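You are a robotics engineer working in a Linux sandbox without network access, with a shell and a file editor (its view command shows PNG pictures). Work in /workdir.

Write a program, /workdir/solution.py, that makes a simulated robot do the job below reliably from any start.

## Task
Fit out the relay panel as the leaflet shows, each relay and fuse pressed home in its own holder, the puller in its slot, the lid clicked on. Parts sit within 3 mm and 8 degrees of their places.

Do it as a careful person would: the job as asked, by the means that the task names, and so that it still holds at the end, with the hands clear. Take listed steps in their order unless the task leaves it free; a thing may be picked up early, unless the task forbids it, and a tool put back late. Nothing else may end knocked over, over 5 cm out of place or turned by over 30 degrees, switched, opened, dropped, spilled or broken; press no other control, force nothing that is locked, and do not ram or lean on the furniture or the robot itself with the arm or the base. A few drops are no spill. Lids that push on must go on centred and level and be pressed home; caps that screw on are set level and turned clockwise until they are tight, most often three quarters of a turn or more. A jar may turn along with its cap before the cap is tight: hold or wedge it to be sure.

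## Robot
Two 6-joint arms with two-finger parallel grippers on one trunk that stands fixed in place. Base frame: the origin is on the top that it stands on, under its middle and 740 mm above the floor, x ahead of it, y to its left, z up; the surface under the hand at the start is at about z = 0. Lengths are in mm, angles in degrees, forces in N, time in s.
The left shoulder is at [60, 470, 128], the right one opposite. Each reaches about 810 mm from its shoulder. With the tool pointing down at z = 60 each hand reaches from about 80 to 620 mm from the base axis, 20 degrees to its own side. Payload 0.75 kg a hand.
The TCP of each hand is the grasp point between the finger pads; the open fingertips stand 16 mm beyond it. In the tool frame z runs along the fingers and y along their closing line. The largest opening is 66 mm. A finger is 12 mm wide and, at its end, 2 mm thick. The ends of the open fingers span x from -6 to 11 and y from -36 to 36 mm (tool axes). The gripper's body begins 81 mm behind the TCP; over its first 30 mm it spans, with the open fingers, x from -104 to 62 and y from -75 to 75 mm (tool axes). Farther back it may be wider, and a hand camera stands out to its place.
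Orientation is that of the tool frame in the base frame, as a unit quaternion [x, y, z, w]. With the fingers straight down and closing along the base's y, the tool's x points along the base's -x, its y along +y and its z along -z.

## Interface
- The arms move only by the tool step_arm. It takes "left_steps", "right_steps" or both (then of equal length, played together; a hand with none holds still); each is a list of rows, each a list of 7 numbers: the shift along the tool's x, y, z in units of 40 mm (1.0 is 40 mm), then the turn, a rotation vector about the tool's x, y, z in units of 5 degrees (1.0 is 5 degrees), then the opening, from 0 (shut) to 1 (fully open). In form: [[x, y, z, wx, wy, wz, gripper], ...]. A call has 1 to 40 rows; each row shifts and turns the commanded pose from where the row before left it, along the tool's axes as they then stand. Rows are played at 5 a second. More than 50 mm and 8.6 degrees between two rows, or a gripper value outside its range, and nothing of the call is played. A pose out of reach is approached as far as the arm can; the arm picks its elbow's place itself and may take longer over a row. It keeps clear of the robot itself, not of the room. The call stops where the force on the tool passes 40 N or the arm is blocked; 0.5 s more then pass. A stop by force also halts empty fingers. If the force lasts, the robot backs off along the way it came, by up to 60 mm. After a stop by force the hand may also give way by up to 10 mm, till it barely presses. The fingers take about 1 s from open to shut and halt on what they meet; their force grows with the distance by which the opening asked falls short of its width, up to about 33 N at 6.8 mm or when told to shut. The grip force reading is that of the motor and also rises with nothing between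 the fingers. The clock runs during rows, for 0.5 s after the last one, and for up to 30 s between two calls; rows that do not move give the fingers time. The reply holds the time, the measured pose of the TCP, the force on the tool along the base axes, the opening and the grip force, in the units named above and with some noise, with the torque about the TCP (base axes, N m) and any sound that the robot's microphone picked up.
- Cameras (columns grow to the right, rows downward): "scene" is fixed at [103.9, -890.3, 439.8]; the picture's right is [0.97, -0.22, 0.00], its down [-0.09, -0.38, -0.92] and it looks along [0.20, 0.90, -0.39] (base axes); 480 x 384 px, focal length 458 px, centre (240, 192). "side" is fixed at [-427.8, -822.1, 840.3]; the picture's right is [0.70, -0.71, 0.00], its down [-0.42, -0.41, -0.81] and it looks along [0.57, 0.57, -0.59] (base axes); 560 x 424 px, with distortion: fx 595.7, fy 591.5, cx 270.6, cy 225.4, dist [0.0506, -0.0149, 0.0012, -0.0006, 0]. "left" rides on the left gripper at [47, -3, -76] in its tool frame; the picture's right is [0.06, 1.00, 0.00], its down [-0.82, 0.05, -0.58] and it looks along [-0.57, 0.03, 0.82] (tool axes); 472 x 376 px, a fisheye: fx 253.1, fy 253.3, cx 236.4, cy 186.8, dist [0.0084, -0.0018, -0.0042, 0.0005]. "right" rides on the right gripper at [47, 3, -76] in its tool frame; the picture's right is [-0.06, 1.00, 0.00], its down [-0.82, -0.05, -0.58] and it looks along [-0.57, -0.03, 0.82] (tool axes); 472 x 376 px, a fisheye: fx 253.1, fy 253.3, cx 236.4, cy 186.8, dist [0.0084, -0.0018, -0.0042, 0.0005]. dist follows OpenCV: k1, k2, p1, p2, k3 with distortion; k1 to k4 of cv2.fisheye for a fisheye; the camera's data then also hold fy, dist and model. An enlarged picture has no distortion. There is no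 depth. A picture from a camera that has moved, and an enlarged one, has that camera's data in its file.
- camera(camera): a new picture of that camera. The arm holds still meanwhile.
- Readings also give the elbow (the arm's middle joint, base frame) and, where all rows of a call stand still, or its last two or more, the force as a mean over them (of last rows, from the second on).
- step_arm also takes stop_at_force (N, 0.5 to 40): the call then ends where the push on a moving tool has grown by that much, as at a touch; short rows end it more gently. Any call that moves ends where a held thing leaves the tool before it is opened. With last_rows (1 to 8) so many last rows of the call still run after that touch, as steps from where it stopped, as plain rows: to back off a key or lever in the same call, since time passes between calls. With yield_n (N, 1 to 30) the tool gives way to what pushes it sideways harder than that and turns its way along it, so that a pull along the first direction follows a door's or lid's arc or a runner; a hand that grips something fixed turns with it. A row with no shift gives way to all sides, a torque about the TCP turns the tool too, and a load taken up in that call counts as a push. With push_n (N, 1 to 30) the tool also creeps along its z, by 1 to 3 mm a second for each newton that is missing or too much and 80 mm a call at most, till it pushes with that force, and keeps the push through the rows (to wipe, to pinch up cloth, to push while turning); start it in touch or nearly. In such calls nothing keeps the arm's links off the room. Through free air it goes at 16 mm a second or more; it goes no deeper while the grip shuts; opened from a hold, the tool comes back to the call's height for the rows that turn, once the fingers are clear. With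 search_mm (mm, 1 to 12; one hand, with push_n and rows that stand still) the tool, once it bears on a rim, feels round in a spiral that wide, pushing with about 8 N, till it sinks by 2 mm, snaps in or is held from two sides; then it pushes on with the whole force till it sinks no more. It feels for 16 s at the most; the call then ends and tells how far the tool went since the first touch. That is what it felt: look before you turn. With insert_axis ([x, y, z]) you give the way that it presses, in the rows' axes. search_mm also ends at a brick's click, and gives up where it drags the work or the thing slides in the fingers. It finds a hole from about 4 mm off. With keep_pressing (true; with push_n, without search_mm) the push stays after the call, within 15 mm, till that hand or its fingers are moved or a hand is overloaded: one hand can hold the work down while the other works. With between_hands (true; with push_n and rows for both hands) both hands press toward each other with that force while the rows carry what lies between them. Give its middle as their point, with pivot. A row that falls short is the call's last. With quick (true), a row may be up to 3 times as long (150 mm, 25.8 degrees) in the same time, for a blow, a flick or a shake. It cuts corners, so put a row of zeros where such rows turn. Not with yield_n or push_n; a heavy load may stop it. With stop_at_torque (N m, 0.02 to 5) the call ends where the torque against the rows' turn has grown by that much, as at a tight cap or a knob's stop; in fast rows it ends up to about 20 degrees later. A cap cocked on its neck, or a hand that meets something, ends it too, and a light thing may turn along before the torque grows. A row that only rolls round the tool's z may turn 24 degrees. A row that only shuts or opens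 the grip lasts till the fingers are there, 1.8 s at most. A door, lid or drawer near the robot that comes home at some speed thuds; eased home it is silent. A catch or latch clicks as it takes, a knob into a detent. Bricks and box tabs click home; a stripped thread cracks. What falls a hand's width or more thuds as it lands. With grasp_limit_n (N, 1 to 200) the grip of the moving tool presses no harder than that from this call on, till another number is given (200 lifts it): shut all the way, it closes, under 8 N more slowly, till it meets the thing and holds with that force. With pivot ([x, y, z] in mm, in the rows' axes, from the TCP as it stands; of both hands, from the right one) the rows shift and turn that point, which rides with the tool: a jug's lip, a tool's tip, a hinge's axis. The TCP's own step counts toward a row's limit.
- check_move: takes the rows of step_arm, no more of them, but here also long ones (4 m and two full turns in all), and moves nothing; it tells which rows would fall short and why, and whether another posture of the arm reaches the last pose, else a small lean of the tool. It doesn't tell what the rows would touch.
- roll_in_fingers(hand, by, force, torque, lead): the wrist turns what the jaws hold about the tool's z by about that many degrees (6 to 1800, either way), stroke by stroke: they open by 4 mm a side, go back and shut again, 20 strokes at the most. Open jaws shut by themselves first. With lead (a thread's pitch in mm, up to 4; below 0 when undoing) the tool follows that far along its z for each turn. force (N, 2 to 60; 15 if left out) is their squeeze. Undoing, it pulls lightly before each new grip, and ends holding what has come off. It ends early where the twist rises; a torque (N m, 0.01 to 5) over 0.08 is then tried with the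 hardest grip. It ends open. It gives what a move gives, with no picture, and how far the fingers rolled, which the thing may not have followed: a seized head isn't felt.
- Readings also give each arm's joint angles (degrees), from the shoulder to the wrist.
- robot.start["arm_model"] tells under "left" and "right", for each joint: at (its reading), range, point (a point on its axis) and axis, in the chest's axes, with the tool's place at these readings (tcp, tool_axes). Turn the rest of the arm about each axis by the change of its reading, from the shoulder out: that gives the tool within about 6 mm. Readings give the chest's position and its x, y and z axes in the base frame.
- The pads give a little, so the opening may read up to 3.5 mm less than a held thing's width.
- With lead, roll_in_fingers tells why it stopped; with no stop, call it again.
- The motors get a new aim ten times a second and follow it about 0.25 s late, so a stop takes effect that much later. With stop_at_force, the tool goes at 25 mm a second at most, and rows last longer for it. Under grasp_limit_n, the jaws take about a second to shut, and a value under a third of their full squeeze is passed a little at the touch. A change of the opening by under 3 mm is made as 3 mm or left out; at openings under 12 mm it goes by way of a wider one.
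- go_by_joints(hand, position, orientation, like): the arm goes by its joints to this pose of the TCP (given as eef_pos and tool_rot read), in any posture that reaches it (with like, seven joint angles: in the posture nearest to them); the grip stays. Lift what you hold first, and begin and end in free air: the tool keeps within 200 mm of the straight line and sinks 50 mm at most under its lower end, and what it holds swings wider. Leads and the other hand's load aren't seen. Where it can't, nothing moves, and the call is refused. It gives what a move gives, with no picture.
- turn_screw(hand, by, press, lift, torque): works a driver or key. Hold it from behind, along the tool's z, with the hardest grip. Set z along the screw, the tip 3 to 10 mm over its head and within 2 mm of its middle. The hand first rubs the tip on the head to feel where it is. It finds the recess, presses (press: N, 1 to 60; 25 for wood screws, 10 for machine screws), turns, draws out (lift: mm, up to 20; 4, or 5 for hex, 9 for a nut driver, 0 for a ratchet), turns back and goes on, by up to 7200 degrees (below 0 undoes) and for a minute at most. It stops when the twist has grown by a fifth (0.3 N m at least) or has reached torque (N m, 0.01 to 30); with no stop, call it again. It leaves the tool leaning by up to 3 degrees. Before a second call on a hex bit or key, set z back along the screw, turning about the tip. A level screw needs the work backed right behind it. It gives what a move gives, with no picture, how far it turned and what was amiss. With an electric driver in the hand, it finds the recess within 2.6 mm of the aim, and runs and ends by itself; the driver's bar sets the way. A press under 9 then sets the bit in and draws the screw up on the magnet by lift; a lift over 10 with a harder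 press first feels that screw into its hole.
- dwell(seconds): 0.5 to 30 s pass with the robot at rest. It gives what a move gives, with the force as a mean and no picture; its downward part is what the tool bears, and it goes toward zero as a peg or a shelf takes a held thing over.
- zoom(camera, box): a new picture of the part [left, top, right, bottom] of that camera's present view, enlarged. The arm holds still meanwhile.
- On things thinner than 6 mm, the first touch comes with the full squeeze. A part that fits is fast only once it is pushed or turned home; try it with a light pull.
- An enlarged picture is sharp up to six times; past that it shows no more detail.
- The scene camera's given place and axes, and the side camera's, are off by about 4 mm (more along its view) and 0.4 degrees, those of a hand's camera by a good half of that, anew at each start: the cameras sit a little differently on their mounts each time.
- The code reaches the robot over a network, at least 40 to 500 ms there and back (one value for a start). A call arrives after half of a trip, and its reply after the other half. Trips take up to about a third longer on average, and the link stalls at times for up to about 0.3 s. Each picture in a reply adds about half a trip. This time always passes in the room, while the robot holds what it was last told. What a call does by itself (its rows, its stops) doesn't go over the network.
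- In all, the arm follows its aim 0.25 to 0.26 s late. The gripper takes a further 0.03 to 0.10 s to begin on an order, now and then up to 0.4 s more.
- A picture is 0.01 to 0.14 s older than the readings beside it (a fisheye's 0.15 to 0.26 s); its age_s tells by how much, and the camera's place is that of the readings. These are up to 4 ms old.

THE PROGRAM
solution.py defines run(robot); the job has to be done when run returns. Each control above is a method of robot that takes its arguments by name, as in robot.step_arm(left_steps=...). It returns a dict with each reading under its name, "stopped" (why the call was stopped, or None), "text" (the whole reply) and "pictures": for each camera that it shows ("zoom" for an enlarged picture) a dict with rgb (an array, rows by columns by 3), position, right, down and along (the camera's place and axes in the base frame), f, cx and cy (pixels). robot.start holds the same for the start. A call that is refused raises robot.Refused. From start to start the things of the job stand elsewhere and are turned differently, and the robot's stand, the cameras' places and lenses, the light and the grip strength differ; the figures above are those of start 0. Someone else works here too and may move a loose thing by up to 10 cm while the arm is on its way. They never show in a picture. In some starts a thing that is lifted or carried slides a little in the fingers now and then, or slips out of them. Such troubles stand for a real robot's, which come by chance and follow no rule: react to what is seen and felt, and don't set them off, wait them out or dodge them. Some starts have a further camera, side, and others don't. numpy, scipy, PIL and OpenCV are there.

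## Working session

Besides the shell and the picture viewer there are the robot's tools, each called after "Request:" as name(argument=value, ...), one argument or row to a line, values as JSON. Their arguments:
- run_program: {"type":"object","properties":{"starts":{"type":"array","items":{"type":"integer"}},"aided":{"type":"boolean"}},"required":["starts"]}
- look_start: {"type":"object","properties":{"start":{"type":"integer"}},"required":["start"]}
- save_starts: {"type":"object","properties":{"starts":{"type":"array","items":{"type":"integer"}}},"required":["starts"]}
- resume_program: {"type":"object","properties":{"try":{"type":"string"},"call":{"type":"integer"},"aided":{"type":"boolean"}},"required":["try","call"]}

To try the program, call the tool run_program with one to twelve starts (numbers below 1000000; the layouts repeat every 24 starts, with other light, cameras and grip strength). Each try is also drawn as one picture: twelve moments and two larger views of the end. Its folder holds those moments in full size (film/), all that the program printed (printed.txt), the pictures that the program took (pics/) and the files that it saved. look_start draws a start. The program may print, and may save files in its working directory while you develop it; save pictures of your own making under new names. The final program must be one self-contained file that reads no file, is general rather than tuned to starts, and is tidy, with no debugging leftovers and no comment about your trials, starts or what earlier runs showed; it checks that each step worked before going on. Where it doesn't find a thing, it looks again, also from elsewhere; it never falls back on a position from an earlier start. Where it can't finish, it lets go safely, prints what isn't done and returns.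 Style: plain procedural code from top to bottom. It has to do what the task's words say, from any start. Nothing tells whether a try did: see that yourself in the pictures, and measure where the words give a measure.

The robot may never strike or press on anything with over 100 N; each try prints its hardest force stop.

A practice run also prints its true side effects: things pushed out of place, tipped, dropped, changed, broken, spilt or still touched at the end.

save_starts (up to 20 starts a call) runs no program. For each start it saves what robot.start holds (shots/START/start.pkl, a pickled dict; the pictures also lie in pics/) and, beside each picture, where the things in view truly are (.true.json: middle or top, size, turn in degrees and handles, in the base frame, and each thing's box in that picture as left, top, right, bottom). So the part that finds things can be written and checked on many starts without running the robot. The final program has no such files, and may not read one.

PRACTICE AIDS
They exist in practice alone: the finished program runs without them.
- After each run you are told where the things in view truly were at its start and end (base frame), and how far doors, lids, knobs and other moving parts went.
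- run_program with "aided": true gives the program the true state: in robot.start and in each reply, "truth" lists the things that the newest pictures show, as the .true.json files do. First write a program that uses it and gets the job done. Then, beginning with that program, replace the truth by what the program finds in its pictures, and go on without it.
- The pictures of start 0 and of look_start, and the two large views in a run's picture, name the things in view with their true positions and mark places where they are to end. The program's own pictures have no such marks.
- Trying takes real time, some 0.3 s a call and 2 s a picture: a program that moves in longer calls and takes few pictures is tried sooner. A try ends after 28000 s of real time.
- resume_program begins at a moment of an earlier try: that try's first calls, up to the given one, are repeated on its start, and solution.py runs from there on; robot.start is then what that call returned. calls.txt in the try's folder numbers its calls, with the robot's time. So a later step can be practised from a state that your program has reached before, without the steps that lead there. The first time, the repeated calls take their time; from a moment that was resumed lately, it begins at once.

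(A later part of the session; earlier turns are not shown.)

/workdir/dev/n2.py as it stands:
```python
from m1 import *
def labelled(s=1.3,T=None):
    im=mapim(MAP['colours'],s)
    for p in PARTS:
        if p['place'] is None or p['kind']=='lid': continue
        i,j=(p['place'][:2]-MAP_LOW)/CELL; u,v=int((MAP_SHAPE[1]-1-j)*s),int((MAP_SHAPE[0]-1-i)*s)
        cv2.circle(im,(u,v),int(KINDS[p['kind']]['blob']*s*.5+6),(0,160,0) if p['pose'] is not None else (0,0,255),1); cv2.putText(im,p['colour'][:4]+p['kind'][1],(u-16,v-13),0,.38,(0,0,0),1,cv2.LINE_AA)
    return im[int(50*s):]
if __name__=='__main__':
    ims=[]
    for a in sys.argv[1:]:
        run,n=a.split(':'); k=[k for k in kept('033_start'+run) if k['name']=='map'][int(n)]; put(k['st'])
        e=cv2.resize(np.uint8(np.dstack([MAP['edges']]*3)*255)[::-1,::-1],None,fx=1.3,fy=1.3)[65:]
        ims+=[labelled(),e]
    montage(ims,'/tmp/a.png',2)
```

```bash
cd /workdir/dev; cat src/65_plan* src/90_main*
```

```text
# ---------------------------------------------------------------- choosing grips and places
# A part lies on its side, so it is taken with the tool leaning far over its head. Then it hangs
# blades down from a tool that leans the other way. If it doesn't lie right for that, it is moved first.

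FINGERTIP = lattice([-1.8, 8.2], [0], [16])
CHANCE = np.random.default_rng(0)


def joint_cost(hand, T, rise):
    """Little if the joints are far from their ends at a pose and above it; infinite if they can't get there."""
    q = joints_for(hand, T)
    if not within_limits(q):
        return np.inf
    q = np.array([q, joints_for(hand, shifted(T, UP * rise))])
    spare = np.degrees(np.minimum(q - JOINT_LOW, JOINT_HIGH - q)).min(0)
    return float(np.exp((JOINT_RESERVE - spare) / 7).sum()) if np.all(spare > 0.6) else np.inf


def room_cost(hand, T, opening, boxes):
    """Little if the hand has room at a pose, where its tips may touch what lies under them; infinite if not."""
    points, raised = hand_points(opening), shifted(T, 2 * UP)
    margins, q = 0.06 * (16 - points[:, 2]), joints_for(hand, raised)
    if not within_limits(q) or clearance(hand, q, boxes, points, margins) < 1.2:
        return np.inf
    return 1.5 * np.exp(-(distances(apply(raised, points), boxes) - margins).min() / 5) + 3 * np.exp(-foot_room(hand, q, points) / 5)


def allowed(hand, T, opening):
    """Whether the robot lets the hand come so near its own foot. It judges by the fingers as they stand."""
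    if foot_room(hand, joints_for(hand, T), hand_points(opening)) > 16:
        return True
    if abs(ARM[hand]["width"] - opening) > 2:
        set_grip(hand, opening)
    start, above = ARM[hand]["q"], joints_for(hand, shifted(T, 110 * UP))
    if not np.all(np.isfinite(above)):
        return False
    poses = [ARM[hand]["command"]] + [forward(hand, start + (above - start) * share) for share in np.linspace(0.2, 1, 5)]
    poses.append(forward(hand, joints_for(hand, T)))
    rows = [row_between(A, B, ARM[hand]["grip"]) for A, B in zip(poses, poses[1:])]
    return "robot's body" not in LINK["robot"].check_move(**{hand + "_steps": rows})["text"]


def grip_pose(kind, P, R, point):
    """The tool pose whose pads hold a point of a part, raised if the fingertips would be lower than the part."""
    T = pose(R, apply(P, point) - R @ PAD)
    lowest = apply(P, part_points(kind))[:, 2].min()
    return shifted(T, UP * max(0, lowest - 0.3 - apply(T, FINGERTIP)[:, 2].min()))


def grip_width(kind, in_hand):
    w, t, body = KINDS[kind]["body"]
    return (w, t, body + blade_block(kind)[2])[int(np.abs(in_hand[1, :3]).argmax())]


def best_opening(hand, T, width, boxes):
    """The cost of taking or leaving a part at a pose, and how far to open for it."""
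    if distances(apply(shifted(T, 2 * UP), hand_points(width - 3)[:2 * len(FINGER)]), boxes).min() < 1:
        return np.inf, width
    roomy = room_cost(hand, T, width + 10, boxes)
    return (roomy, width + 10) if roomy < np.inf else (room_cost(hand, T, width + 5.5, boxes) + 1, width + 5.5)


def setting_cost(hand, kind, goal, in_hand, boxes):
    """The cost of setting a part home with a grip; more if a little slip would spoil it, or the other hand can't watch."""
    T, opening = shifted(goal, UP * max(KINDS[kind]["short"], 0)) @ inv(in_hand), grip_width(kind, in_hand) + 6
    cost = joint_cost(hand, T, 40) + 4 * max(0, SIDE[hand] * T[1, 2])
    if cost < np.inf:
        cost += room_cost(hand, T, opening, boxes)
    for pitch in (-6, -3, 3, 6) if cost < np.inf else ():
        slipped = T @ twist_about(PAD, [0, 0, 0, 0, pitch, 0])
        cost += 0.8 * (not within_limits(joints_for(hand, shifted(slipped, 30 * UP))))
        cost += 0.5 * (abs(pitch) == 6 and distances(apply(shifted(slipped, 2 * UP), hand_points(opening)), boxes).min() < 2)
    return cost


def direct_plans(kind, P, index, boxes):
    """The ways to take a part and set it home in one go, cheapest first: cost, hand, tool pose, opening, goal."""
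    plans, upright = [], P[2, 2] > 0.9
    tilts = {0: 0, 15: 0.1, -15: 0.2, 27: 0.3, -27: 0.5, 38: 0.5, -38: 0.8} if upright else {38: 0, 44: 0.3, 33: 0.7, -48: 2, 27: 0.2, 25: 0.3, 23.5: 0.4}
    for axis in KINDS[kind]["axes"]:
        for yaw in ((90, 270), (0, 180))[axis]:
            for tilt, dislike in tilts.items():
                R = P[:3, :3] @ tool_turn(yaw, tilt)
                if R[2, 2] > (-0.35 if P[2, 3] > 19 else -0.5) or abs(R[2, 1]) > 0.1:
                    continue
                T = grip_pose(kind, P, R, UP * KINDS[kind]["hold"])
                for hand in HANDS:
                    reach = joint_cost(hand, T, 45)
                    for goal in [holder_pose(index, k) for k in (0, 1)] if reach < np.inf else []:
                        setting = setting_cost(hand, kind, goal, inv(T) @ P, boxes)
                        if setting < np.inf:
                            taking, opening = best_opening(hand, T, KINDS[kind]["body"][axis], boxes)
                            plans.append((dislike + reach + setting + taking, hand, T, opening, goal))
    return sorted((plan for plan in plans if plan[0] < np.inf), key=lambda plan: plan[0])


def moving_grips(kind, P, boxes):
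    """The ways to take a part just to move it, cheapest first: cost, hand, tool pose, opening."""
    size, grips = KINDS[kind]["body"], []
    top = apply(P, part_points(kind))[:, 2].max()
    for axis, sign in [(axis, sign) for axis in range(3) for sign in (1, -1) if abs(P[2, axis]) < 0.62]:
        y = sign * P[:3, axis]
        z = (y[2] * y - UP) / np.sqrt(1 - y[2] ** 2)
        middle = UP * (size[2] - blade_block(kind)[2] * (axis == 2)) / 2
        along = np.cross(y, z) @ P[:3, :3]
        for tilt in (0, 15, -15, 30, -30, 42, -42, -50, -56):
            R = np.stack([np.cross(y, z), y, z], 1) @ ry(np.radians(tilt))
            for hand in HANDS:
                for slide, lift in ((0, 0), (0, 2), (0.2, 0), (-0.2, 0), (0, 5), (0.2, 3), (-0.2, 3), (0, 9)):
                    T = shifted(grip_pose(kind, P, R, middle + slide * along * size), lift * UP)
                    reach = joint_cost(hand, T, 30)
                    if reach == np.inf:
                        break
                    taking, opening = best_opening(hand, T, grip_width(kind, inv(T) @ P), boxes)
                    if taking < np.inf and apply(T, FINGERTIP)[:, 2].min() < top - 3:
                        grips.append((reach + taking + abs(tilt) / 50 + 3 * (axis == 2) + 3 * abs(slide) + lift / 5, hand, T, opening))
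                        break
    return sorted(grips, key=lambda grip: grip[0])


def put_pose(kind, S, in_hand):
    """The tool pose that lays a part down, or lets it fall a very little; None if the fingers are in the way."""
    T = S @ inv(in_hand)
    sunk = max(0, floor_at(middle_of(kind, S)) - 0.3 - apply(T, FINGERTIP)[:, 2].min())
    return shifted(T, UP * sunk) if sunk < 3.5 and T[2, 2] < -0.5 else None


def resting_spots(part, boxes):
    """Free places on the table. A large fuse may also lie on a rack, where the tool can lean farther over it."""
    spots = lattice(np.arange(90, 480, 12), np.arange(-480, 481, 12), [0])
    radius = KINDS[part["kind"]]["blob"]
    spots = spots[distances(spots + 8 * UP, boxes) > radius + 25]
    unmarked = cv2.distanceTransform(np.uint8(MAP["edges"] < 0.5), cv2.DIST_L2, 3) * CELL
    clear = unmarked[cells_of(spots)] > radius + 16
    spots = spots[clear] if clear.sum() > 100 else spots
    taken = [other["place"] for other in PARTS if other is not part and other["place"] is not None]
    for frame, half in ROOM["racks"] if part["kind"] == "maxi" else []:
        tops = apply(frame, lattice(np.arange(-18, -3, 2), np.linspace(-1, 1, 40) * (half[1] - 28), half[2:]))
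        spots = np.concatenate([spots, tops[np.linalg.norm(tops[:, None] - taken, axis=2).min(1) > 60]])
    return spots


def resting_plan(part, index, grips, boxes):
    """The best of the grips (cost, hand, pose in the hand, ...) and a free place from which the part can go home."""
    kind, here, spots = part["kind"], part["place"], resting_spots(part, boxes)
    plans, makeshifts = [], []
    for x, y, floor in spots[CHANCE.integers(len(spots), size=4000)]:
        S = lying(kind, x, y, floor, CHANCE.uniform(0, 360), kind in ("cube", "micro", "puller") and CHANCE.random() < 0.5)
        if kind == "puller" and CHANCE.random() < 0.5:
            S = pose(rz(CHANCE.uniform(0, 2 * np.pi)), [x, y, 0])
        puts = []
        for grip in grips:
            for side in (S, S @ pose(rz(np.pi), 0)):
                T = put_pose(kind, side, grip[2])
                if T is not None and np.linalg.norm(T[:2, 3] - shoulder(grip[1])[:2]) > 220:
                    turned = np.degrees(np.arccos(np.clip(side[2, :3] @ part["pose"][2, :3], -1, 1)))
                    puts.append((grip[0] + joint_cost(grip[1], T, 30) + turned / 60 + np.hypot(x - here[0], y - here[1]) / 400, grip, T, side))
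        for cost, grip, T, side in sorted(puts, key=lambda put: put[0])[:2]:
            cost += room_cost(grip[1], T, grip_width(kind, grip[2]) + 10, boxes) if cost < np.inf else 0
            if cost < np.inf:
                onward = direct_plans(kind, side, index, boxes)
                if onward:
                    plans.append((cost + 2 * onward[0][0] + floor / 17, grip, T, side))
                makeshifts.append((cost + min(joint_cost(other_than(grip[1]), T, 30), 3) + abs(y) / 40, grip, T, side))
                break
        if len(plans) >= 30:
            break
    return min(plans or makeshifts, key=lambda plan: plan[0], default=None)


def fingertip_poses(spot, hands, boxes, onward=0.0):
    """The poses that put shut fingertips on a spot and let them go on by a shift, best first: hand, pose, point of touch."""
    corners, choices = lattice([-1.8, 8.2], [-2, 2], [16]), []
    for hand in hands:
        for yaw, tilt, lean in lattice(range(0, 360, 15), [0, 10, -10, 20, -20, 30, -30, 40, -40, 46, -48, -56], [0, 15, -15]):
            R = PANEL["pose"][:3, :3] @ tool_turn(yaw, tilt, lean)
            point = corners[corners @ R[2] < (corners @ R[2]).min() + 0.1].mean(0)
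            T = pose(R, spot - R @ point)
            cost = joint_cost(hand, T, 35) + abs(tilt) / 30 + abs(lean) / 12 + min(yaw % 90, -yaw % 90) / 60 + 0.5 * hands.index(hand)
            if cost < np.inf:
                choices.append((cost + np.abs(joints_for(hand, T) - ARM[hand]["q"]).max() / 4, hand, T, point))
    for _, hand, T, point in sorted(choices, key=lambda choice: choice[0]):
        if all(room_cost(hand, shifted(T, onward * share), 0, boxes) < np.inf for share in (0, 0.5, 1)) and allowed(hand, T, 0):
            yield hand, T, point


# ---------------------------------------------------------------- the job

PATIENCE = 9000


def make_room(part):
    """Looks at the part's neighbours, or else moves the nearest one away; tells whether anything changed."""
    if not moving_grips(part["kind"], part["pose"], obstacles(loose=False)):
        return False
    near = [other for other in PARTS if other is not part and other["kind"] not in ("lid", "puller")
            and other["place"] is not None and np.linalg.norm(other["place"] - part["place"]) < 75]
    for other in sorted(near, key=lambda o: (o["pose"] is not None, np.linalg.norm(o["place"] - part["place"]))):
        if other["pose"] is None:
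            look_at(other)
            return True
        holder = [k for k, (name, *_) in enumerate(HOLDERS) if name == other["name"] and k not in PANEL["filled"]]
        if look_at(other) is other and move(other, holder[0]):
            return True
    return False


def fit(name, index):
    """Brings a part of that name home to a holder (the lid has no index); tells whether it sits there."""
    for _ in range(16):
        part = find(name) if LINK["clock"] < PATIENCE else None
        if part is None:
            return False
        kind = part["kind"]
        if part.get("failures", 0) % 6 == 5 and kind not in ("lid", "puller") and drag(part):
            part["failures"] += 1
            continue
        plans = direct_plans(kind, part["pose"], index, obstacles(part)) if is_level(part["pose"]) else []
        plans.sort(key=lambda plan: plan[0] + CHANCE.uniform(0, part.get("failures", 0)))
        plan = next((plan for plan in plans[:6] if allowed(*plan[1:4])), None)
        if plan is None or (plan[0] > 3.5 or part.get("failures", 0) % 3 == 2) and kind not in ("lid", "puller") and not part.get("staged"):
            part["staged"] = True
            if kind != "lid" and (move(part, index) or plan is None and (make_room(part) or drag(part))):
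                continue
            if plan is None:
                return False
        _, hand, T, opening, goal = plan
        say("direct", hand, plan[0], round(np.degrees(np.arccos(-T[2, 2]))))  # dev
        if take(hand, part, T, opening):
            if not set_in(hand, part, goal):
                put_aside(hand, part, index)
            elif kind == "puller" or went_home() or press_home(part, [hand, other_than(hand)]):
                PARTS[:] = [other for other in PARTS if other is not part]
                ROOM["seated"] += part_boxes(part)[:1]
                PANEL["filled"][index] = True
                return True
        part.update(failures=part.get("failures", 0) + 1, staged=False)
    return False


def run(robot):
    wake_arms(robot)
    draw_panel()
    PARTS[:] = [dict(name=name, kind=kind, colour=colour_of(name), place=None, pose=None)
                for name, kind, *_ in HOLDERS + [("lid", "lid")]]
    if not get_bearings():
        print("Nothing is done: the panel, the racks or the leaflet could not be made out.")
        return
    fit_all()


def fit_all():
    for index, (name, *_) in list(enumerate(HOLDERS)) * 2:
        if index not in PANEL["filled"]:
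            mark(index)  # dev
            fit(name, index)
    if len(PANEL["filled"]) == len(HOLDERS):
        mark(None)  # dev
        fit("lid", None)
    for hand in HANDS:
        go_home(hand)
    print("Not done: " + ", ".join(part["name"] for part in PARTS) if PARTS else "The panel is fitted out and closed.")
```

```bash
cd /workdir/dev; cat src/70_insert*
```

```text
# ---------------------------------------------------------------- taking and leaving

def hover_over(hand, T):
    """The lowest pose over a working pose at which the opened hand is clear of everything, or as clear as it gets."""
    boxes, points, hover, best = obstacles(), hand_points(66), shifted(T, 25 * UP), -np.inf
    for height in (25, 35, 45, 60, 80, 110):
        q = joints_for(hand, shifted(T, height * UP))
        if best > 18 or not within_limits(q):
            break
        room = clearance(hand, q, boxes, points)
        if room > best + 1.5:
            hover, best = shifted(T, height * UP), room
    return hover


def lift_off(hand, T):
    """Takes the hand straight up from a working pose."""
    here, hover = tool_at(hand), hover_over(hand, T)
    follow(hand, line_path(hand, here, shifted(here, 9 * UP), 4) + line_path(hand, shifted(here, 9 * UP), hover), rest=0)


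def ease_off(hand):
    """Takes the load off a hand that bears on something."""
    for _ in range(8):
        if ARM[hand]["force"][2] < 3.5:
            break
        play(hand, [shifted(ARM[hand]["command"], UP * np.clip(ARM[hand]["force"][2] / 8, 0.6, 3))])
    return not bearing(hand)


def holding(hand, part):
    return ARM[hand]["width"] > min(grip_width(part["kind"], part["in_hand"]), KINDS[part["kind"]]["body"][2]) - 4


def still_there(hand, part):
    """A last look from over the part, since it may have been moved while the hand was on its way."""
    kind, P = part["kind"], part["pose"]
    view = prepared(photo(hand, part["place"], 90), part["colour"])
    T = fit_part([view], kind, P, (2, 1.5, 1), (P, [0.7, 0.7, 0.7, 1, 1, 1]))
    merit = judge([view], kind, T) @ MERIT
    say("there", merit, middle_of(kind, T) - part["place"])  # dev
    keep("there", pic=view["picture"], T=T, kind=kind, merit=merit)  # dev
    doubted, part["doubted"] = part.get("doubted"), part["place"]
    return merit > (0.35 if kind in ("lid", "puller") else 0.6) or (doubted is not None and np.linalg.norm(doubted - part["place"]) < 3)


def take(hand, part, T, opening):
    """Picks the part up; tells whether the hand holds it."""
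    kind, P = part["kind"], part["pose"]
    ARM[hand]["grip"] = opening / 66
    if not travel(hand, hover_over(hand, T), rest=2) or not still_there(hand, part):
        return False
    over = apply(P, part_points(kind))[:, 2].max() - apply(T, FINGERTIP)[:, 2].min()
    slope = -T[2, 1] * T[:3, 1] * [1, 1, 0]
    if miss(hand, T, PAD)[2] > over + 14:
        go_line(hand, shifted(T, (UP + slope) * (over + 9)), 8)
    arrived = creep(hand, shifted(T, slope * over), PAD, over + 2, 1.0)
    for share in (0.66, 0.33) if np.linalg.norm(slope) > 0.05 else ():
        arrived = arrived and creep(hand, shifted(T, slope * over * share), PAD, over * share, 1.5)
    if arrived and not creep(hand, T, PAD, 0.4, 2.0):
        arrived = miss(hand, T, PAD)[2] < min(3.5, over - 2) and ease_off(hand)
    part["in_hand"] = shifted(inv(T) @ P, -(miss(hand, T, PAD) @ T[:3, :3]) * [1, 0, 1])
    say("take", hand, arrived, miss(hand, T, PAD), opening)  # dev
    if arrived:
        set_grip(hand, 0)
        say("width", ARM[hand]["width"], grip_width(kind, part["in_hand"]))  # dev
    held = arrived and holding(hand, part) and ARM[hand]["width"] < grip_width(kind, part["in_hand"]) + 2
    if not held:
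        set_grip(hand, opening)
    lift_off(hand, T)
    if held and holding(hand, part):
        wipe(part)
        part.update(doubted=None, taken=True)
        return True
    return False


def put(hand, part, T):
    """Lays the held part down at a tool pose and lets it go; tells whether it got there."""
    kind = part["kind"]
    hover = hover_over(hand, T)
    if not (travel(hand, shifted(hover, 8 * UP), part) and go_line(hand, shifted(T, 6 * UP), 10) and holding(hand, part)):
        return False
    creep(hand, T, PAD, 0, 3.0)
    ease_off(hand)
    set_pose(part, shifted(T, miss(hand, T, PAD) * [1, 1, 0]) @ part["in_hand"])
    set_grip(hand, grip_width(kind, part["in_hand"]) + 10)
    lift_off(hand, T)
    return True


def letting_down(hand, part):
    """A tool pose that brings a part, however askew it is held, as low as it gets over a free place."""
    boxes, choices = obstacles(part), []
    held = apply(part["in_hand"], part_points(part["kind"]))
    spots = resting_spots(part, boxes)
    for spot in spots[CHANCE.integers(len(spots), size=600)]:
        R = tool_turn(CHANCE.uniform(0, 360), CHANCE.uniform(-55, 55))
        middle, lowest = R @ held.mean(0), (np.r_[held, FINGERTIP] @ R[2]).min()
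        T = pose(R, spot - [*middle[:2], lowest])
        cost = joint_cost(hand, T, 30) + (middle[2] - lowest) / 2 + spot[2]
        if cost < np.inf:
            choices.append((cost + room_cost(hand, T, ARM[hand]["width"] + 10, boxes), len(choices), T))
    return min(choices)[2]


def put_aside(hand, part, index):
    """Gets rid of a part that is still in the hand; unless it is laid down neatly, its place is forgotten."""
    for _ in range(3):
        if not holding(hand, part):
            break
        if part["kind"] == "lid":
            plan = (0, None, part["pose"] @ inv(part["in_hand"]))
        else:
            plan = resting_plan(part, index, [(0, hand, part["in_hand"])], obstacles(part))
        if plan and put(hand, part, plan[2]):
            return
        if part["kind"] != "lid" and put(hand, part, letting_down(hand, part)):
            part["pose"] = None
            return
    if holding(hand, part):
        here = tool_at(hand)
        go_line(hand, shifted(here, -UP * apply(here, FINGERTIP)[:, 2].min()), 5, free=False, stop_at_force=10)
        set_grip(hand, ARM[hand]["width"] + 10)
        go_line(hand, here, 5)
    say("LOST", part["name"])  # dev
    set_pose(part, None)
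    survey()


def move(part, index):
    """Lays a part where it can be taken to its holder from; tells whether there was a grip for that."""
    kind, P, boxes = part["kind"], part["pose"], obstacles(part)
    grips = []
    for cost, hand, T, opening in moving_grips(kind, P, boxes)[:40]:
        if sum(grip[1] == hand for grip in grips) < 6 and allowed(hand, T, opening):
            grips.append((cost + CHANCE.uniform(0, part.get("failures", 0)), hand, inv(T) @ P, T, opening))
    plan = resting_plan(part, index, grips, boxes) if grips else None
    if plan is None:
        return False
    _, (_, hand, _, T, opening), _, S = plan
    say("move", hand, plan[0], plan[1][0], round(np.degrees(np.arccos(-T[2, 2]))), middle_of(kind, S))  # dev
    if not take(hand, part, T, opening):
        part["failures"] = part.get("failures", 0) + 1
        return True
    laid = put_pose(kind, S, part["in_hand"])
    if not put(hand, part, plan[2] if laid is None else laid):
        put_aside(hand, part, index)
    return True


def drag(part):
    """Draws a part that no grip can reach into the open under shut fingertips; tells whether there was a way."""
    kind, boxes = part["kind"], obstacles(part)
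    points, upward = apply(part["pose"], part_points(kind)) + 2 * UP, np.abs(part["pose"][2, :3])
    top = part["place"] + UP * KINDS[kind]["body"][upward.argmax()] / 2 / upward.max()
    ways = []
    for heading in np.radians(np.arange(0, 360, 20)):
        shift = 45 * rz(heading)[:, 0]
        room = [distances(points + shift * share, boxes).min() for share in np.linspace(0, 1, 10)]
        if min(room) > min(room[0], 5) - 0.5 and room[-1] > 10:
            ways.append((min(room[-1], 35) - np.linalg.norm((top + shift)[:2] - [260, 250 * np.sign(top[1])]) / 4, shift))
    for _, shift in sorted(ways, key=lambda way: -way[0]):
        for hand, T, point in fingertip_poses(top, HANDS, boxes, shift):
            ARM[hand]["grip"] = 0.0
            if travel(hand, shifted(T, 32 * UP)) and go_line(hand, shifted(T, 10 * UP), 8):
                creep(hand, T, point, 2, 1.0)
                pressed = shifted(T, -5 * UP)
                follow(hand, line_path(hand, tool_at(hand), pressed, 2) + line_path(hand, pressed, shifted(pressed, shift), 3), free=False)
                say("drag", hand, shift, miss(hand, shifted(T, shift), point))  # dev
                lift_off(hand, shifted(T, shift))
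                part.update(pose=None, place=part["place"] + 0.8 * shift)
                return True
    return False


# ---------------------------------------------------------------- setting a part into its holder

def watch(hand, target, working):
    """Puts the hand's camera where it sees aslant under the other hand, which is to take the working poses."""
    other, points, choices = other_than(hand), hand_points(66), []
    boxes = obstacles(more=[b for T in working for b in arm_boxes(other, joints_for(other, T))])
    leaning = np.arctan2(*-working[0][1::-1, 2])
    ARM[hand]["grip"] = 1.0
    for bearing in np.radians(np.arange(0, 360, 15)):
        off = np.degrees(np.arccos(np.cos(bearing - leaning))) if working[0][2, 2] > -0.98 else 125
        for rise, distance in lattice([28, 36, 46], [190, 240, 300], [0])[:, :2] if off > 70 else []:
            ray = rz(bearing) @ ry(-np.radians(rise))[:, 0]
            for yaw, tilt in lattice(np.degrees(bearing) + np.array([0, 150, 180, 210]), [-25, -10, 50], [0])[:, :2]:
                T = pose(tool_turn(yaw, tilt), 0)
                T[:3, 3] = target + ray * distance - T[:3, :3] @ LENS
                seen = apply(inv(T @ ARM[hand]["mount"]), target)
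                q = joints_for(hand, T)
                if abs(seen[0]) < 0.55 * seen[2] and -0.6 * seen[2] < seen[1] < 0.5 * seen[2] and within_limits(q, JOINT_RESERVE + 2):
                    cost = 0.4 * abs(off - 125) + 0.6 * rise + 0.12 * distance + 0.1 * np.degrees(np.abs(q - ARM[hand]["q"])).max()
                    choices.append((cost, len(choices), T, q))
    around = target + lattice([-16, 16], [-16, 16], [-20, 20])
    for _, _, T, q in sorted(choices)[:200]:
        if (not behind_fingers(apply(inv(T), around), LENS, 66).any() and clearance(hand, q, boxes, points) > 30
                and travel(hand, T, rest=2, beside=True)):
            return True
    go_home(hand)
    return False


def view_on_panel(hand, target, span, colour):
    """A close view whose camera is placed by the panel's marks around the target."""
    picture = photo(hand, target, span)
    view = prepared(picture, colour, on_table=False)
    C = fine_panel(picture, inv(PANEL["pose"]) @ view["camera"], (2.5, 1.5), (0.6, 0.05), 3)[0]
    return dict(view, camera=PANEL["pose"] @ C)


def inspect(hand, part, watched):
    """Measures how the part sits in the hand; gives how well that agrees, and the error of the hand's reckoned pose."""
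    kind = part["kind"]
    target = middle_of(kind, tool_at(hand) @ part["in_hand"])
    views = [view_on_panel(h, target, span, part["colour"]) for h, span in ((hand, 100), (other_than(hand), 90))[:1 + watched]]
    tool = views[0]["camera"] @ inv(ARM[hand]["mount"])
    views[0]["free"][:] = 1
    for view in views:
        view.update(holder=tool, opening=ARM[hand]["width"])
    along_fingers = np.abs(part["in_hand"][1, :3])
    spread = np.r_[2.0 - 1.3 * along_fingers, 0.8 + 4 * along_fingers]
    poses, merits = [], []
    for slips in (lattice([0], [0, 4, -4, 8, -8, 14, -14], [0]), lattice([-4, 0, 4], np.arange(-28, 29, 8), [-4, 0, 4])):
        for x, pitch, z in slips:
            start = tool @ twist_about(PAD, [x, 0, z, 0, pitch, 0]) @ part["in_hand"]
            poses.append(fit_part(views, kind, start, (3, 2, 1.5, 1, 0.7), (start, spread)))
            merits.append(judge(views, kind, poses[-1]) @ [1, 0.3, 0.5, 0])
        if max(merits) > 0.8:
            break
    say("inspect", watched, max(merits), twist_of(inv(tool @ part["in_hand"]) @ poses[int(np.argmax(merits))]), apply(tool @ inv(tool_at(hand)), target) - target)  # dev
    part["in_hand"] = inv(tool) @ poses[int(np.argmax(merits))]
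    keep("inspect", pics=[v["picture"] for v in views], cams=[v["camera"] for v in views], tool=tool, T=tool @ part["in_hand"], kind=kind, col=part["colour"], opening=ARM[hand]["width"], merit=max(merits))  # dev
    return max(merits), tool @ inv(tool_at(hand))


def push_down(hand, T, point, least, step, most):
    """Lowers a point of the tool, and presses harder by steps once it bears on something, up to a force.
    Ends sooner if it stands so high over its place or a part is heard to go home; gives that height."""
    gained, presses = 0.0, 0
    for _ in range(45):
        before, force = miss(hand, T, point)[2], ARM[hand]["force"][2]
        if before < least or force > most or presses * step > most + 3 or went_home():
            break
        if force < 4:
            moved = nudge(hand, T, point, 1.0, slack=0.15)
        else:
            moved = nudge(hand, T, point, gained, pressing(hand, ARM[hand]["q"], point, step), slack=0.3)
        gained = np.clip(before - miss(hand, T, point)[2], 0, 1.5)
        presses += force >= 4 and gained < 1
        TRACE.append([force >= 4, *miss(hand, T, point), ARM[hand]["force"][2]])  # dev
        if not moved:
            break
    return miss(hand, T, point)[2]


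def went_home():
    """Whether a part was heard to go home, and not to come out again."""
    return [sound for sound in ["pop"] + LINK["heard"] if sound in ("snap", "click", "pop")][-1] != "pop"


def work_in(hand, part, goal):
    """Feels the part into its holder and pushes it most of the way; tells whether it seems to have gone in."""
    size = KINDS[part["kind"]]
    T, tip = goal @ inv(part["in_hand"]), apply(part["in_hand"], -size["blades"][3] * UP)
    LINK["heard"] = []
    go_line(hand, shifted(T, UP * (size["way"] + 8)), 3)
    n = LINK["robot"].n; TRACE.clear()  # dev
    if not creep(hand, T, tip, size["way"] + 3, size["aim"], 2.0):
        return False
    say("hover", LINK["robot"].n - n, miss(hand, T, tip) @ goal[:3, :3], turn_of(inv(T) @ tool_at(hand)))  # dev
    height = push_down(hand, T, tip, size["way"] - 2.2, 3, size["probe"])
    if height < size["way"] - 2.2:
        height = push_down(hand, T, tip, size["short"], 3, size["push"])
    say("work", *[np.r_[(t[1:4] @ goal[:3, :3])[:2], size["way"] - t[3], t[4]].round(1).tolist() for k, t in enumerate(TRACE) if t[0] or k + 1 == len(TRACE) or TRACE[k + 1][0]])  # dev
    keep("work", trace=TRACE, kind=part["kind"])  # dev
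    relax(hand)
    return went_home() or height < size["held"]


def stands_in(hand, part, goal, watched):
    """Whether a small fuse, which turns easily in the grip, is seen to stand upright in its slots."""
    _, error = inspect(hand, part, watched)
    off = twist_of(inv(goal) @ error @ tool_at(hand) @ part["in_hand"])
    say("stands", off)  # dev
    return went_home() or bool(np.all(np.abs(off) < [2.0, 2.0, 4.2, 14, 6, 6]))


def let_go(hand, part, T):
    """Opens as wide as the neighbours allow and takes the hand off without brushing the part."""
    width, here, boxes = grip_width(part["kind"], part["in_hand"]), tool_at(hand), obstacles(part)
    set_grip(hand, width + next((by for by in (14, 10) if room_cost(hand, shifted(here, UP), width + by + 3, boxes) < np.inf), 6))
    if abs(miss(hand, here, PAD) @ here[:3, 1]) > 1.5:
        go_line(hand, here, free=False)
    go_home(other_than(hand))
    lift_off(hand, T)


def set_in(hand, part, goal):
    """Takes the held part to its holder and works it in; tells whether it is left there."""
    kind, way, other = part["kind"], KINDS[part["kind"]]["way"], other_than(hand)
    above = shifted(goal @ inv(part["in_hand"]), UP * (way + 12))
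    if not (any(holding(hand, part) and travel(hand, shifted(above, by * UP), part) for by in (26, 17, 8))
            and go_line(hand, above, 8, rest=2) and holding(hand, part)):
        return False
    framed = above
    watched = watch(other, middle_of(kind, above @ part["in_hand"]), [above, shifted(above, -UP * (way + 12))])
    for aside in ((0, 0), (0, 0), (0, 0.6), (0, -0.6), (0.9, 0), (-0.9, 0)):
        if not holding(hand, part):
            break
        merit, error = inspect(hand, part, watched)
        aim = inv(error) @ goal @ twist([*aside, 0, 0, 0, 0])
        T = aim @ inv(part["in_hand"])
        lowest = shifted(T, UP * (max(KINDS[kind]["short"], 0) + 1))
        if merit < 0.35 or room_cost(hand, lowest, grip_width(kind, part["in_hand"]) + 6, obstacles(part)) == np.inf:
            break
        above = shifted(T, UP * (way + 12))
        if np.linalg.norm(turn_of(inv(framed) @ above)) > 6:
            framed = above
            watched = watch(other, middle_of(kind, above @ part["in_hand"]), [above, T, tool_at(hand)])
        if work_in(hand, part, aim) and (kind != "mini" or went_home() or stands_in(hand, part, goal, watched)):
            set_pose(part, goal)
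            let_go(hand, part, T)
            return True
        go_line(hand, above, 5, rest=2)
    go_home(other)
    lift_off(hand, tool_at(hand))
    return False


def press_home(part, hands):
    """Presses on the part's head with shut fingertips; tells whether it went home."""
    head = apply(part["pose"], UP * KINDS[part["kind"]]["body"][2])
    for most, (hand, T, point) in zip((30, 42, 42), fingertip_poses(head, hands, obstacles(part))):
        ARM[hand]["grip"] = 0.0
        if not (travel(hand, shifted(T, 32 * UP)) and go_line(hand, shifted(T, 12 * UP), 8)):
            continue
        creep(hand, T, point, 6, 0.8)
        TRACE.clear()  # dev
        height = push_down(hand, T, point, -2, 6, most)
        say("press", hand, round(np.degrees(np.arccos(-T[2, 2]))), np.round([t[3] for t in TRACE if t[0]], 1), miss(hand, T, point), ARM[hand]["force"], LINK["heard"])  # dev
        lift_off(hand, T)
        if went_home() or (most > 30 and abs(height) < 1.3):
            return True
        if height < -2 or height > KINDS[part["kind"]]["way"]:
            break
    return False
TRACE = []  # dev
```

```bash
cd /workdir/dev; cat dv.py o1.py n7.py devlog.py tr.sh; ls ../runs | tail -40; ls ../runs/037_start20 ../runs/037_start20/pics | head -40
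```

```text
import sys,pickle,glob; sys.path.insert(0,'/workdir'); sys.path.insert(0,'/workdir/dev')
import lib
from lib import *
from mont import montage
np.set_printoptions(precision=2,suppress=True,linewidth=200)
def load(run): return pickle.load(open(glob.glob(f'/workdir/runs/{run}*/log.pkl')[0],'rb'))
def restore(st):
    for k,v in st.items():
        g=getattr(lib,k); g.clear(); (g.update if isinstance(v,dict) else g.extend)(v)
def bgr(p,g=1): return np.ascontiguousarray((255*(p['rgb'][...,::-1]/255.)**g).astype(np.uint8))
def line(im,p,C,X,col,s=1):
    uv=(project(p,apply(inv(C),X))+.5)*s-.5
    cv2.polylines(im,[np.round(uv*16).astype(np.int32)],False,col,1,cv2.LINE_AA,4)
def setup(run):
    D=load(run); restore(pickle.load(open('/workdir/dev/st.pkl','rb'))[int(run[9:])] if run.startswith('012') else [k for k in D['keep'] if k['name']=='state'][-1]['st'])
    for k in D['keep']:
        if 'pic' in k: k['pic'].setdefault('opening',66.)
    for h in HANDS:
        if 'tint' not in ARM[h]: ARM[h]['tint']=table_tint([k['pic'] for k in D['keep'] if k['name'] in('cal','survey') and k['pic']['hand']==h])
    return D
def mapim(M,s=1): 
    im=np.uint8(np.clip(M[::-1,::-1,::-1]*190,0,255)); return np.ascontiguousarray(im if s==1 else cv2.resize(im,None,fx=s,fy=s,interpolation=cv2.INTER_CUBIC))

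KIND={h[0]:h[1] for h in HOLDERS}
def colour(n): return 'white' if 'puller' in n else n.split()[-2]
def overlay(view,kind,T,span=60,size=200,g=.8):
    p=view['picture']; C=view['camera']; c=middle_of(kind,T); x=apply(inv(C),c); uv=project(p,x); k=size/(p['f']*span/np.linalg.norm(x))
    M=np.array([[k,0,size/2-k*uv[0]],[0,k,size/2-k*uv[1]]]); im=cv2.warpAffine(bgr(p,g),M,(size,size),flags=cv2.INTER_AREA if k<1 else cv2.INTER_CUBIC)
    m,a,l,o,rim,bl=seen_edges(kind,apply(inv(T),C[:3,3]))
    for mi,ai,li,r,b in zip(m,a,l,rim,bl):
        e=project(p,apply(inv(C)@T,[mi-ai*li*.3,mi+ai*li*.3]))@M[:,:2].T+M[:,2]
        cv2.line(im,*[tuple(int(v) for v in np.round(q*16)) for q in e],(0,255,0) if r else (255,0,255) if b else (255,255,0),1,cv2.LINE_AA,4)
    return im
def kept(run):
    with open(f'/workdir/runs/{run}/keep.pkl','rb') as f:
        while True:
            try: k=pickle.load(f)
            except EOFError: return
            yield k
def rgb(p):
    if 'rgb' not in p: p['rgb']=cv2.imdecode(p['jpg'],1)
    return p
def state_at(run,n):
    """restores the last mark before call n and replays looks"""
    K=[k for k in kept(run) if k['n']<=n]; m=[k for k in K if k['name'] in('mark','map')][-1]
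    draw_panel(); st=m['st']
    for k,v in st.items():
        if k=='PARTS': PARTS[:]=v
        else: getattr(lib,k).update({a:b.astype(np.float32) if getattr(b,'dtype',0)==np.float16 else b for a,b in v.items()})
    L=pickle.load(open(f'/workdir/runs/{run}/log.pkl','rb'))['log']; LINK.update(heard=[])
    r=[e['r'] for e in L if e['n']<=n and 'left_eef_pos' in e['r']][-1]; note(r)
    return K,L
import json
def truth(s):
    T={}
    for f in glob.glob(f'/workdir/shots/{s}/pics/*.true.json'):
        J=json.load(open(f)); J=J if isinstance(J,list) else J.get('things',J)
        for t in J:
            m=t.get('centre')
            if m is not None: T[(t['name'],tuple(np.round(m)))]=np.array(m)
    return [(n,m) for (n,_),m in T.items()]
from dv import *
import time
def last_look(run,n):
    K,L=state_at(run,n); lk=[k for k in K if k['name']=='look' and k['found']][-1]
    kind,col,T=lk['found']; p=[p for p in PARTS if (p['kind'],p['colour'])==(kind,col)][0]; set_pose(p,T); return p
def first_look(run,index):
    K=list(kept(run)); m=[k for k in K if k['name']=='mark' and k['index']==index][0]
    lk=[k for k in K if k['name']=='look' and k['n']>m['n'] and k['found'] and k['found'][:2]==(HOLDERS[index][1],colour_of(HOLDERS[index][0]))][0]
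    return last_look(run,lk['n'])
for s,i in ((8,13),(3,8),(9,6),(11,6),(6,0),(6,4),(6,8),(10,7),(9,9)):
    p=first_look(f'033_start{s}',i); b=obstacles(p); t=time.time()
    D=direct_plans(p['kind'],p['pose'],i,b); G=moving_grips(p['kind'],p['pose'],b)
    print(s,i,p['name'],p['place'].round(),'direct',[(round(d[0],1),d[1],round(np.degrees(np.arccos(-d[2][2,2])))) for d in D[:3]],'grips',[(round(g[0],1),g[1],round(foot_room(g[1],joints_for(g[1],g[2]),hand_points(g[3])))) for g in G[:4]])
    if G:
        grips=[(c,h,inv(T)@p['pose'],T,o) for c,h,T,o in G[:12]]
        pl=resting_plan(p,i,grips,b); D=direct_plans(p['kind'],pl[3],i,b)
        print('     rest',round(pl[0],1),middle_of(p['kind'],pl[3]).round(),[(round(d[0],1),d[1],round(np.degrees(np.arccos(-d[2][2,2]))), np.degrees(joints_for(d[1],shifted(d[4],2.5*UP)@inv(inv(d[2])@pl[3]))).round()) for d in D[:1]],round(time.time()-t,1))
from n2 import *
ims=[]
for a in sys.argv[2:]:
    run,n=a.split(':'); k=[k for k in kept(sys.argv[1]+'_start'+run) if k['name']=='map'][int(n)]; put(k['st']); im=labelled(); s=1.3
    for f,h in ROOM['racks']+ROOM['leaflet'][:0]:
        c=apply(f,np.array([[-1,-1,0],[1,-1,0],[1,1,0],[-1,1,0]])*h)[:,:2]; ij=(c-MAP_LOW)/CELL
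        cv2.polylines(im,[np.int32(np.c_[(MAP_SHAPE[1]-1-ij[:,1])*s,(MAP_SHAPE[0]-1-ij[:,0])*s-65])],True,(255,0,255),1)
    ims.append(im)
montage(ims,'/tmp/a.png',2)

import pickle, time, os, traceback
np.set_printoptions(precision=1, suppress=True, linewidth=200)
LIMIT = 5200
class Late(BaseException): pass
class Proxy:
    def __init__(s, robot):
        s.r = robot; s.start = robot.start; s.Refused = robot.Refused; s.log = []; s.n = 0; s.clock = 0; s.t0 = time.time()
    def __getattr__(s, name):
        f = getattr(s.r, name)
        def call(**kw):
            s.n += 1
            if time.time() - s.t0 > LIMIT: raise Late()
            r = f(**kw)
            s.log.append(dict(n=s.n, name=name, kw=kw, r={k: v for k, v in r.items() if k != 'pictures'}))
            s.last = r; s.clock = r.get('clock', s.clock)
            if r.get('stopped') or 'out of reach' in r['text']: say('STOP', list(kw)[0], r.get('stopped'), r['text'][:150].replace('\n',' '))
            for l in r['text'].split('\n'):
                if 'sound' in l or 'heard' in l: say('SOUND', l)
            return r
        return call
KEEP = []
def say(*a):
    r = LINK['robot']; open('trace.txt', 'a').write(' '.join([f'{r.n}/{r.clock:.0f}'] + [f'{x:.2f}' if isinstance(x, (float, np.floating)) else str(x) for x in a]) + '\n')
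def keep(name, **kw):
    for p in kw.get('pics', []) + ([kw['pic']] if 'pic' in kw else []):
        if 'jpg' not in p: p['jpg'] = cv2.imencode('.jpg', p['rgb'], [1, 95])[1]
    slim = lambda p: {k: v for k, v in p.items() if k != 'rgb'}
    if 'pics' in kw: kw['pics'] = [slim(p) for p in kw['pics']]
    if 'pic' in kw: kw['pic'] = slim(kw['pic'])
    with open('keep.pkl', 'ab') as f: pickle.dump(dict(name=name, n=LINK['robot'].n, **kw), f)
def state(): return pickle.loads(pickle.dumps(dict(ARM=ARM, PANEL={k: v for k, v in PANEL.items() if k not in ('marks', 'whole', 'sights')}, ROOM=ROOM, PARTS=PARTS, MAP={k: v.astype(np.float16) if k in ('colours', 'edges') else v for k, v in MAP.items()})))
def mark(index):
    say('=====', index, HOLDERS[index][0] if index is not None else 'lid'); keep('mark', index=index, st=state())
def restore(st):
    draw_panel()
    for k, v in st.items():
        if k == 'PARTS': PARTS[:] = v
        else: globals()[k].update({a: b.astype(np.float32) if getattr(b, 'dtype', 0) == np.float16 else b for a, b in v.items()})
def kept(folder):
    with open(folder + '/keep.pkl', 'rb') as f:
        while True:
            try: yield pickle.load(f)
            except EOFError: return
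def resume_at(robot, folder, index):
    LINK.update(robot=robot, heard=[]); restore([k for k in kept('/workdir/runs/' + folder) if k['name'] == 'mark' and k['index'] == index][0]['st']); note(robot.start)
    for h in HANDS: resync(h)
real_fit = fit
def fit(name, index):
    try: return real_fit(name, index)
    except Exception:
        say('CRASH', traceback.format_exc()[-700:]); LINK['crashes'] = LINK.get('crashes', 0) + 1
        if LINK['crashes'] > 3: raise
        for h in HANDS:
            resync(h)
            if ARM[h]['grip'] < .01: set_grip(h, 40)
            go_line(h, shifted(tool_at(h), 40 * UP))
real_run = run
def run(robot):
    p = Proxy(robot); t = time.time(); c = time.process_time()
    try: globals().get('main', real_run)(p)
    except Late: print('late')
    except Exception: print(traceback.format_exc()[-100:]); say('CRASH', traceback.format_exc()[-900:])
    finally:
        pickle.dump(dict(log=p.log), open('log.pkl', 'wb'))
        print('calls', p.n, 'clock', round(p.clock), 'real', round(time.time() - t), 'cpu', round(time.process_time() - c))
#!/bin/bash
# tr.sh folder index count [occurrence]
awk -v p="===== $2 " -v o=${4:-1} 'index($0,p){c++} c>=o' /workdir/runs/$1/trace.txt | grep -v -e ' there [01]\.[6-9]' -e ' there 1' -e width | sed 's/STOP.*limit at/STOP/; s/(the readings.*//; s/  */ /g; s/\[ /[/g; s/ \]/]/g; s/ heard 0//; s/^\([0-9]*\)\/[0-9]*/\1/' | cut -c1-150 | head -$3
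033_start0
033_start1
033_start10
033_start11
033_start2
033_start3
033_start4
033_start5
033_start6
033_start7
033_start8
033_start9
034_start0
034_start1
035_start0
035_start1
036_start12
036_start13
036_start14
036_start15
036_start16
036_start17
036_start25
036_start27
036_start30
036_start32
036_start33
036_start35
037_start18
037_start19
037_start20
037_start21
037_start22
037_start23
037_start28
037_start34
037_start39
037_start41
037_start56
037_start57
../runs/037_start20:
calls.txt
film
film.png
keep.pkl
log.pkl
pics
printed.txt
solution.py
trace.txt

../runs/037_start20/pics:
000_left.json
000_left.png
000_right.json
000_right.png
000_scene.json
000_scene.png
000_side.json
000_side.png
006_right.json
006_right.png
008_right.json
008_right.png
011_right.json
011_right.png
015_right.json
015_right.png
018_right.json
018_right.png
020_right.json
020_right.png
023_right.json
023_right.png
025_right.json
025_right.png
028_right.json
028_right.png
030_right.json
030_right.png
```

```bash
cd /workdir/dev; cat m1.py n2.py | head -80; head -20 ../runs/037_start20/calls.txt | cut -c1-150; cat ../runs/037_start20/pics/006_right.json; head -5 ../runs/037_start20/trace.txt
```

```text
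from dv import *
import re
def cases():
    W={}
    for s in range(12):
        for l in open(f'/workdir/runs/033_start{s}/trace.txt'):
            m=re.match(r'\S+ see mini white (\S+) \S+ \[(.*)\]',l)
            if m and float(m.group(1))>.95: W.setdefault(s,np.array(m.group(2).split(),float))
    for d in sorted(glob.glob('/workdir/runs/033_start*')+glob.glob('/workdir/runs/028_start*')):
        s=int(d.split('start')[1]); k=next(k for k in kept(d.split('/')[-1]) if k['name']=='map')
        T=dict(truth(s)); T.setdefault('small white fuse',W.get(s)); yield d.split('/')[-1],k['st'],T
def put(st):
    for k,v in st.items():
        if k=='PARTS': PARTS[:]=[dict(p) for p in v]
        else: getattr(lib,k).update({a:b.astype(np.float32) if getattr(b,'dtype',0)==np.float16 else b for a,b in v.items()})
if __name__=='__main__':
    C=list(cases()); pickle.dump(C,open('/tmp/cases.pkl','wb')); rows=[]
    for name in ('grey relay','small white fuse'):
        a=[];b=[]
        for d,st,T in C:
            if not d.startswith('033'): continue
            put(st); i,j=((T[name][:2]-MAP_LOW)/CELL).round().astype(int); p=[p for p in PARTS if p['name']==name][0]
            crop=lambda M:cv2.resize(np.ascontiguousarray(np.pad(M,((20,20),(20,20),(0,0)))[i:i+41,j:j+41][::-1,::-1]),(100,100),interpolation=cv2.INTER_NEAREST)
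            im=crop(np.uint8(np.clip(MAP['colours'][...,::-1]*190,0,255))); ok=p['place'] is not None and np.linalg.norm((p['place']-T[name])[:2])<18
            cv2.putText(im,d[9:]+('' if ok else ' X'),(2,12),0,.4,(0,0,255)); a.append(im); b.append(crop(np.uint8(np.dstack([MAP['edges']]*3)*255)))
        rows+=[np.hstack(a),np.hstack(b)]
    cv2.imwrite('/tmp/a.png',np.vstack(rows))
from m1 import *
def labelled(s=1.3,T=None):
    im=mapim(MAP['colours'],s)
    for p in PARTS:
        if p['place'] is None or p['kind']=='lid': continue
        i,j=(p['place'][:2]-MAP_LOW)/CELL; u,v=int((MAP_SHAPE[1]-1-j)*s),int((MAP_SHAPE[0]-1-i)*s)
        cv2.circle(im,(u,v),int(KINDS[p['kind']]['blob']*s*.5+6),(0,160,0) if p['pose'] is not None else (0,0,255),1); cv2.putText(im,p['colour'][:4]+p['kind'][1],(u-16,v-13),0,.38,(0,0,0),1,cv2.LINE_AA)
    return im[int(50*s):]
if __name__=='__main__':
    ims=[]
    for a in sys.argv[1:]:
        run,n=a.split(':'); k=[k for k in kept('033_start'+run) if k['name']=='map'][int(n)]; put(k['st'])
        e=cv2.resize(np.uint8(np.dstack([MAP['edges']]*3)*255)[::-1,::-1],None,fx=1.3,fy=1.3)[65:]
        ims+=[labelled(),e]
    montage(ims,'/tmp/a.png',2)
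1 0.8 s go_by_joints
2 1.6 s go_by_joints
3 4.5 s step_arm
4 8.8 s step_arm
5 9.0 s camera
6 12.3 s step_arm
7 12.5 s camera
8 15.1 s step_arm
9 15.2 s camera
10 24.4 s step_arm
11 27.2 s step_arm
12 27.4 s camera
13 33.1 s step_arm
14 33.3 s camera
15 35.9 s step_arm
16 36.0 s camera
17 41.3 s step_arm
18 41.4 s camera
19 44.0 s step_arm
20 44.1 s camera
{"position": [297.2, 36.4, 285.1], "right": [0.9982, -0.0553, -0.0221], "down": [-0.0476, -0.9638, 0.2625], "along": [-0.0358, -0.261, -0.9646], "f": 253.1, "cx": 236.4, "cy": 186.8, "fy": 253.3, "dist": [0.0084, -0.0018, -0.0042, 0.0005], "model": "fisheye", "age_s": 0.239}60/126 sights 15 0.91 [297.3 118.2  34. ]
60/126 ===== 0 black relay
64/144 see cube black 1.32 0.12 [191.6  66.1  13.6]
64/144 move left 2.62 0.77 15 [426.  12.  14.]
66/163 there 1.33 [-0.3 -0.1 -0.3]
```

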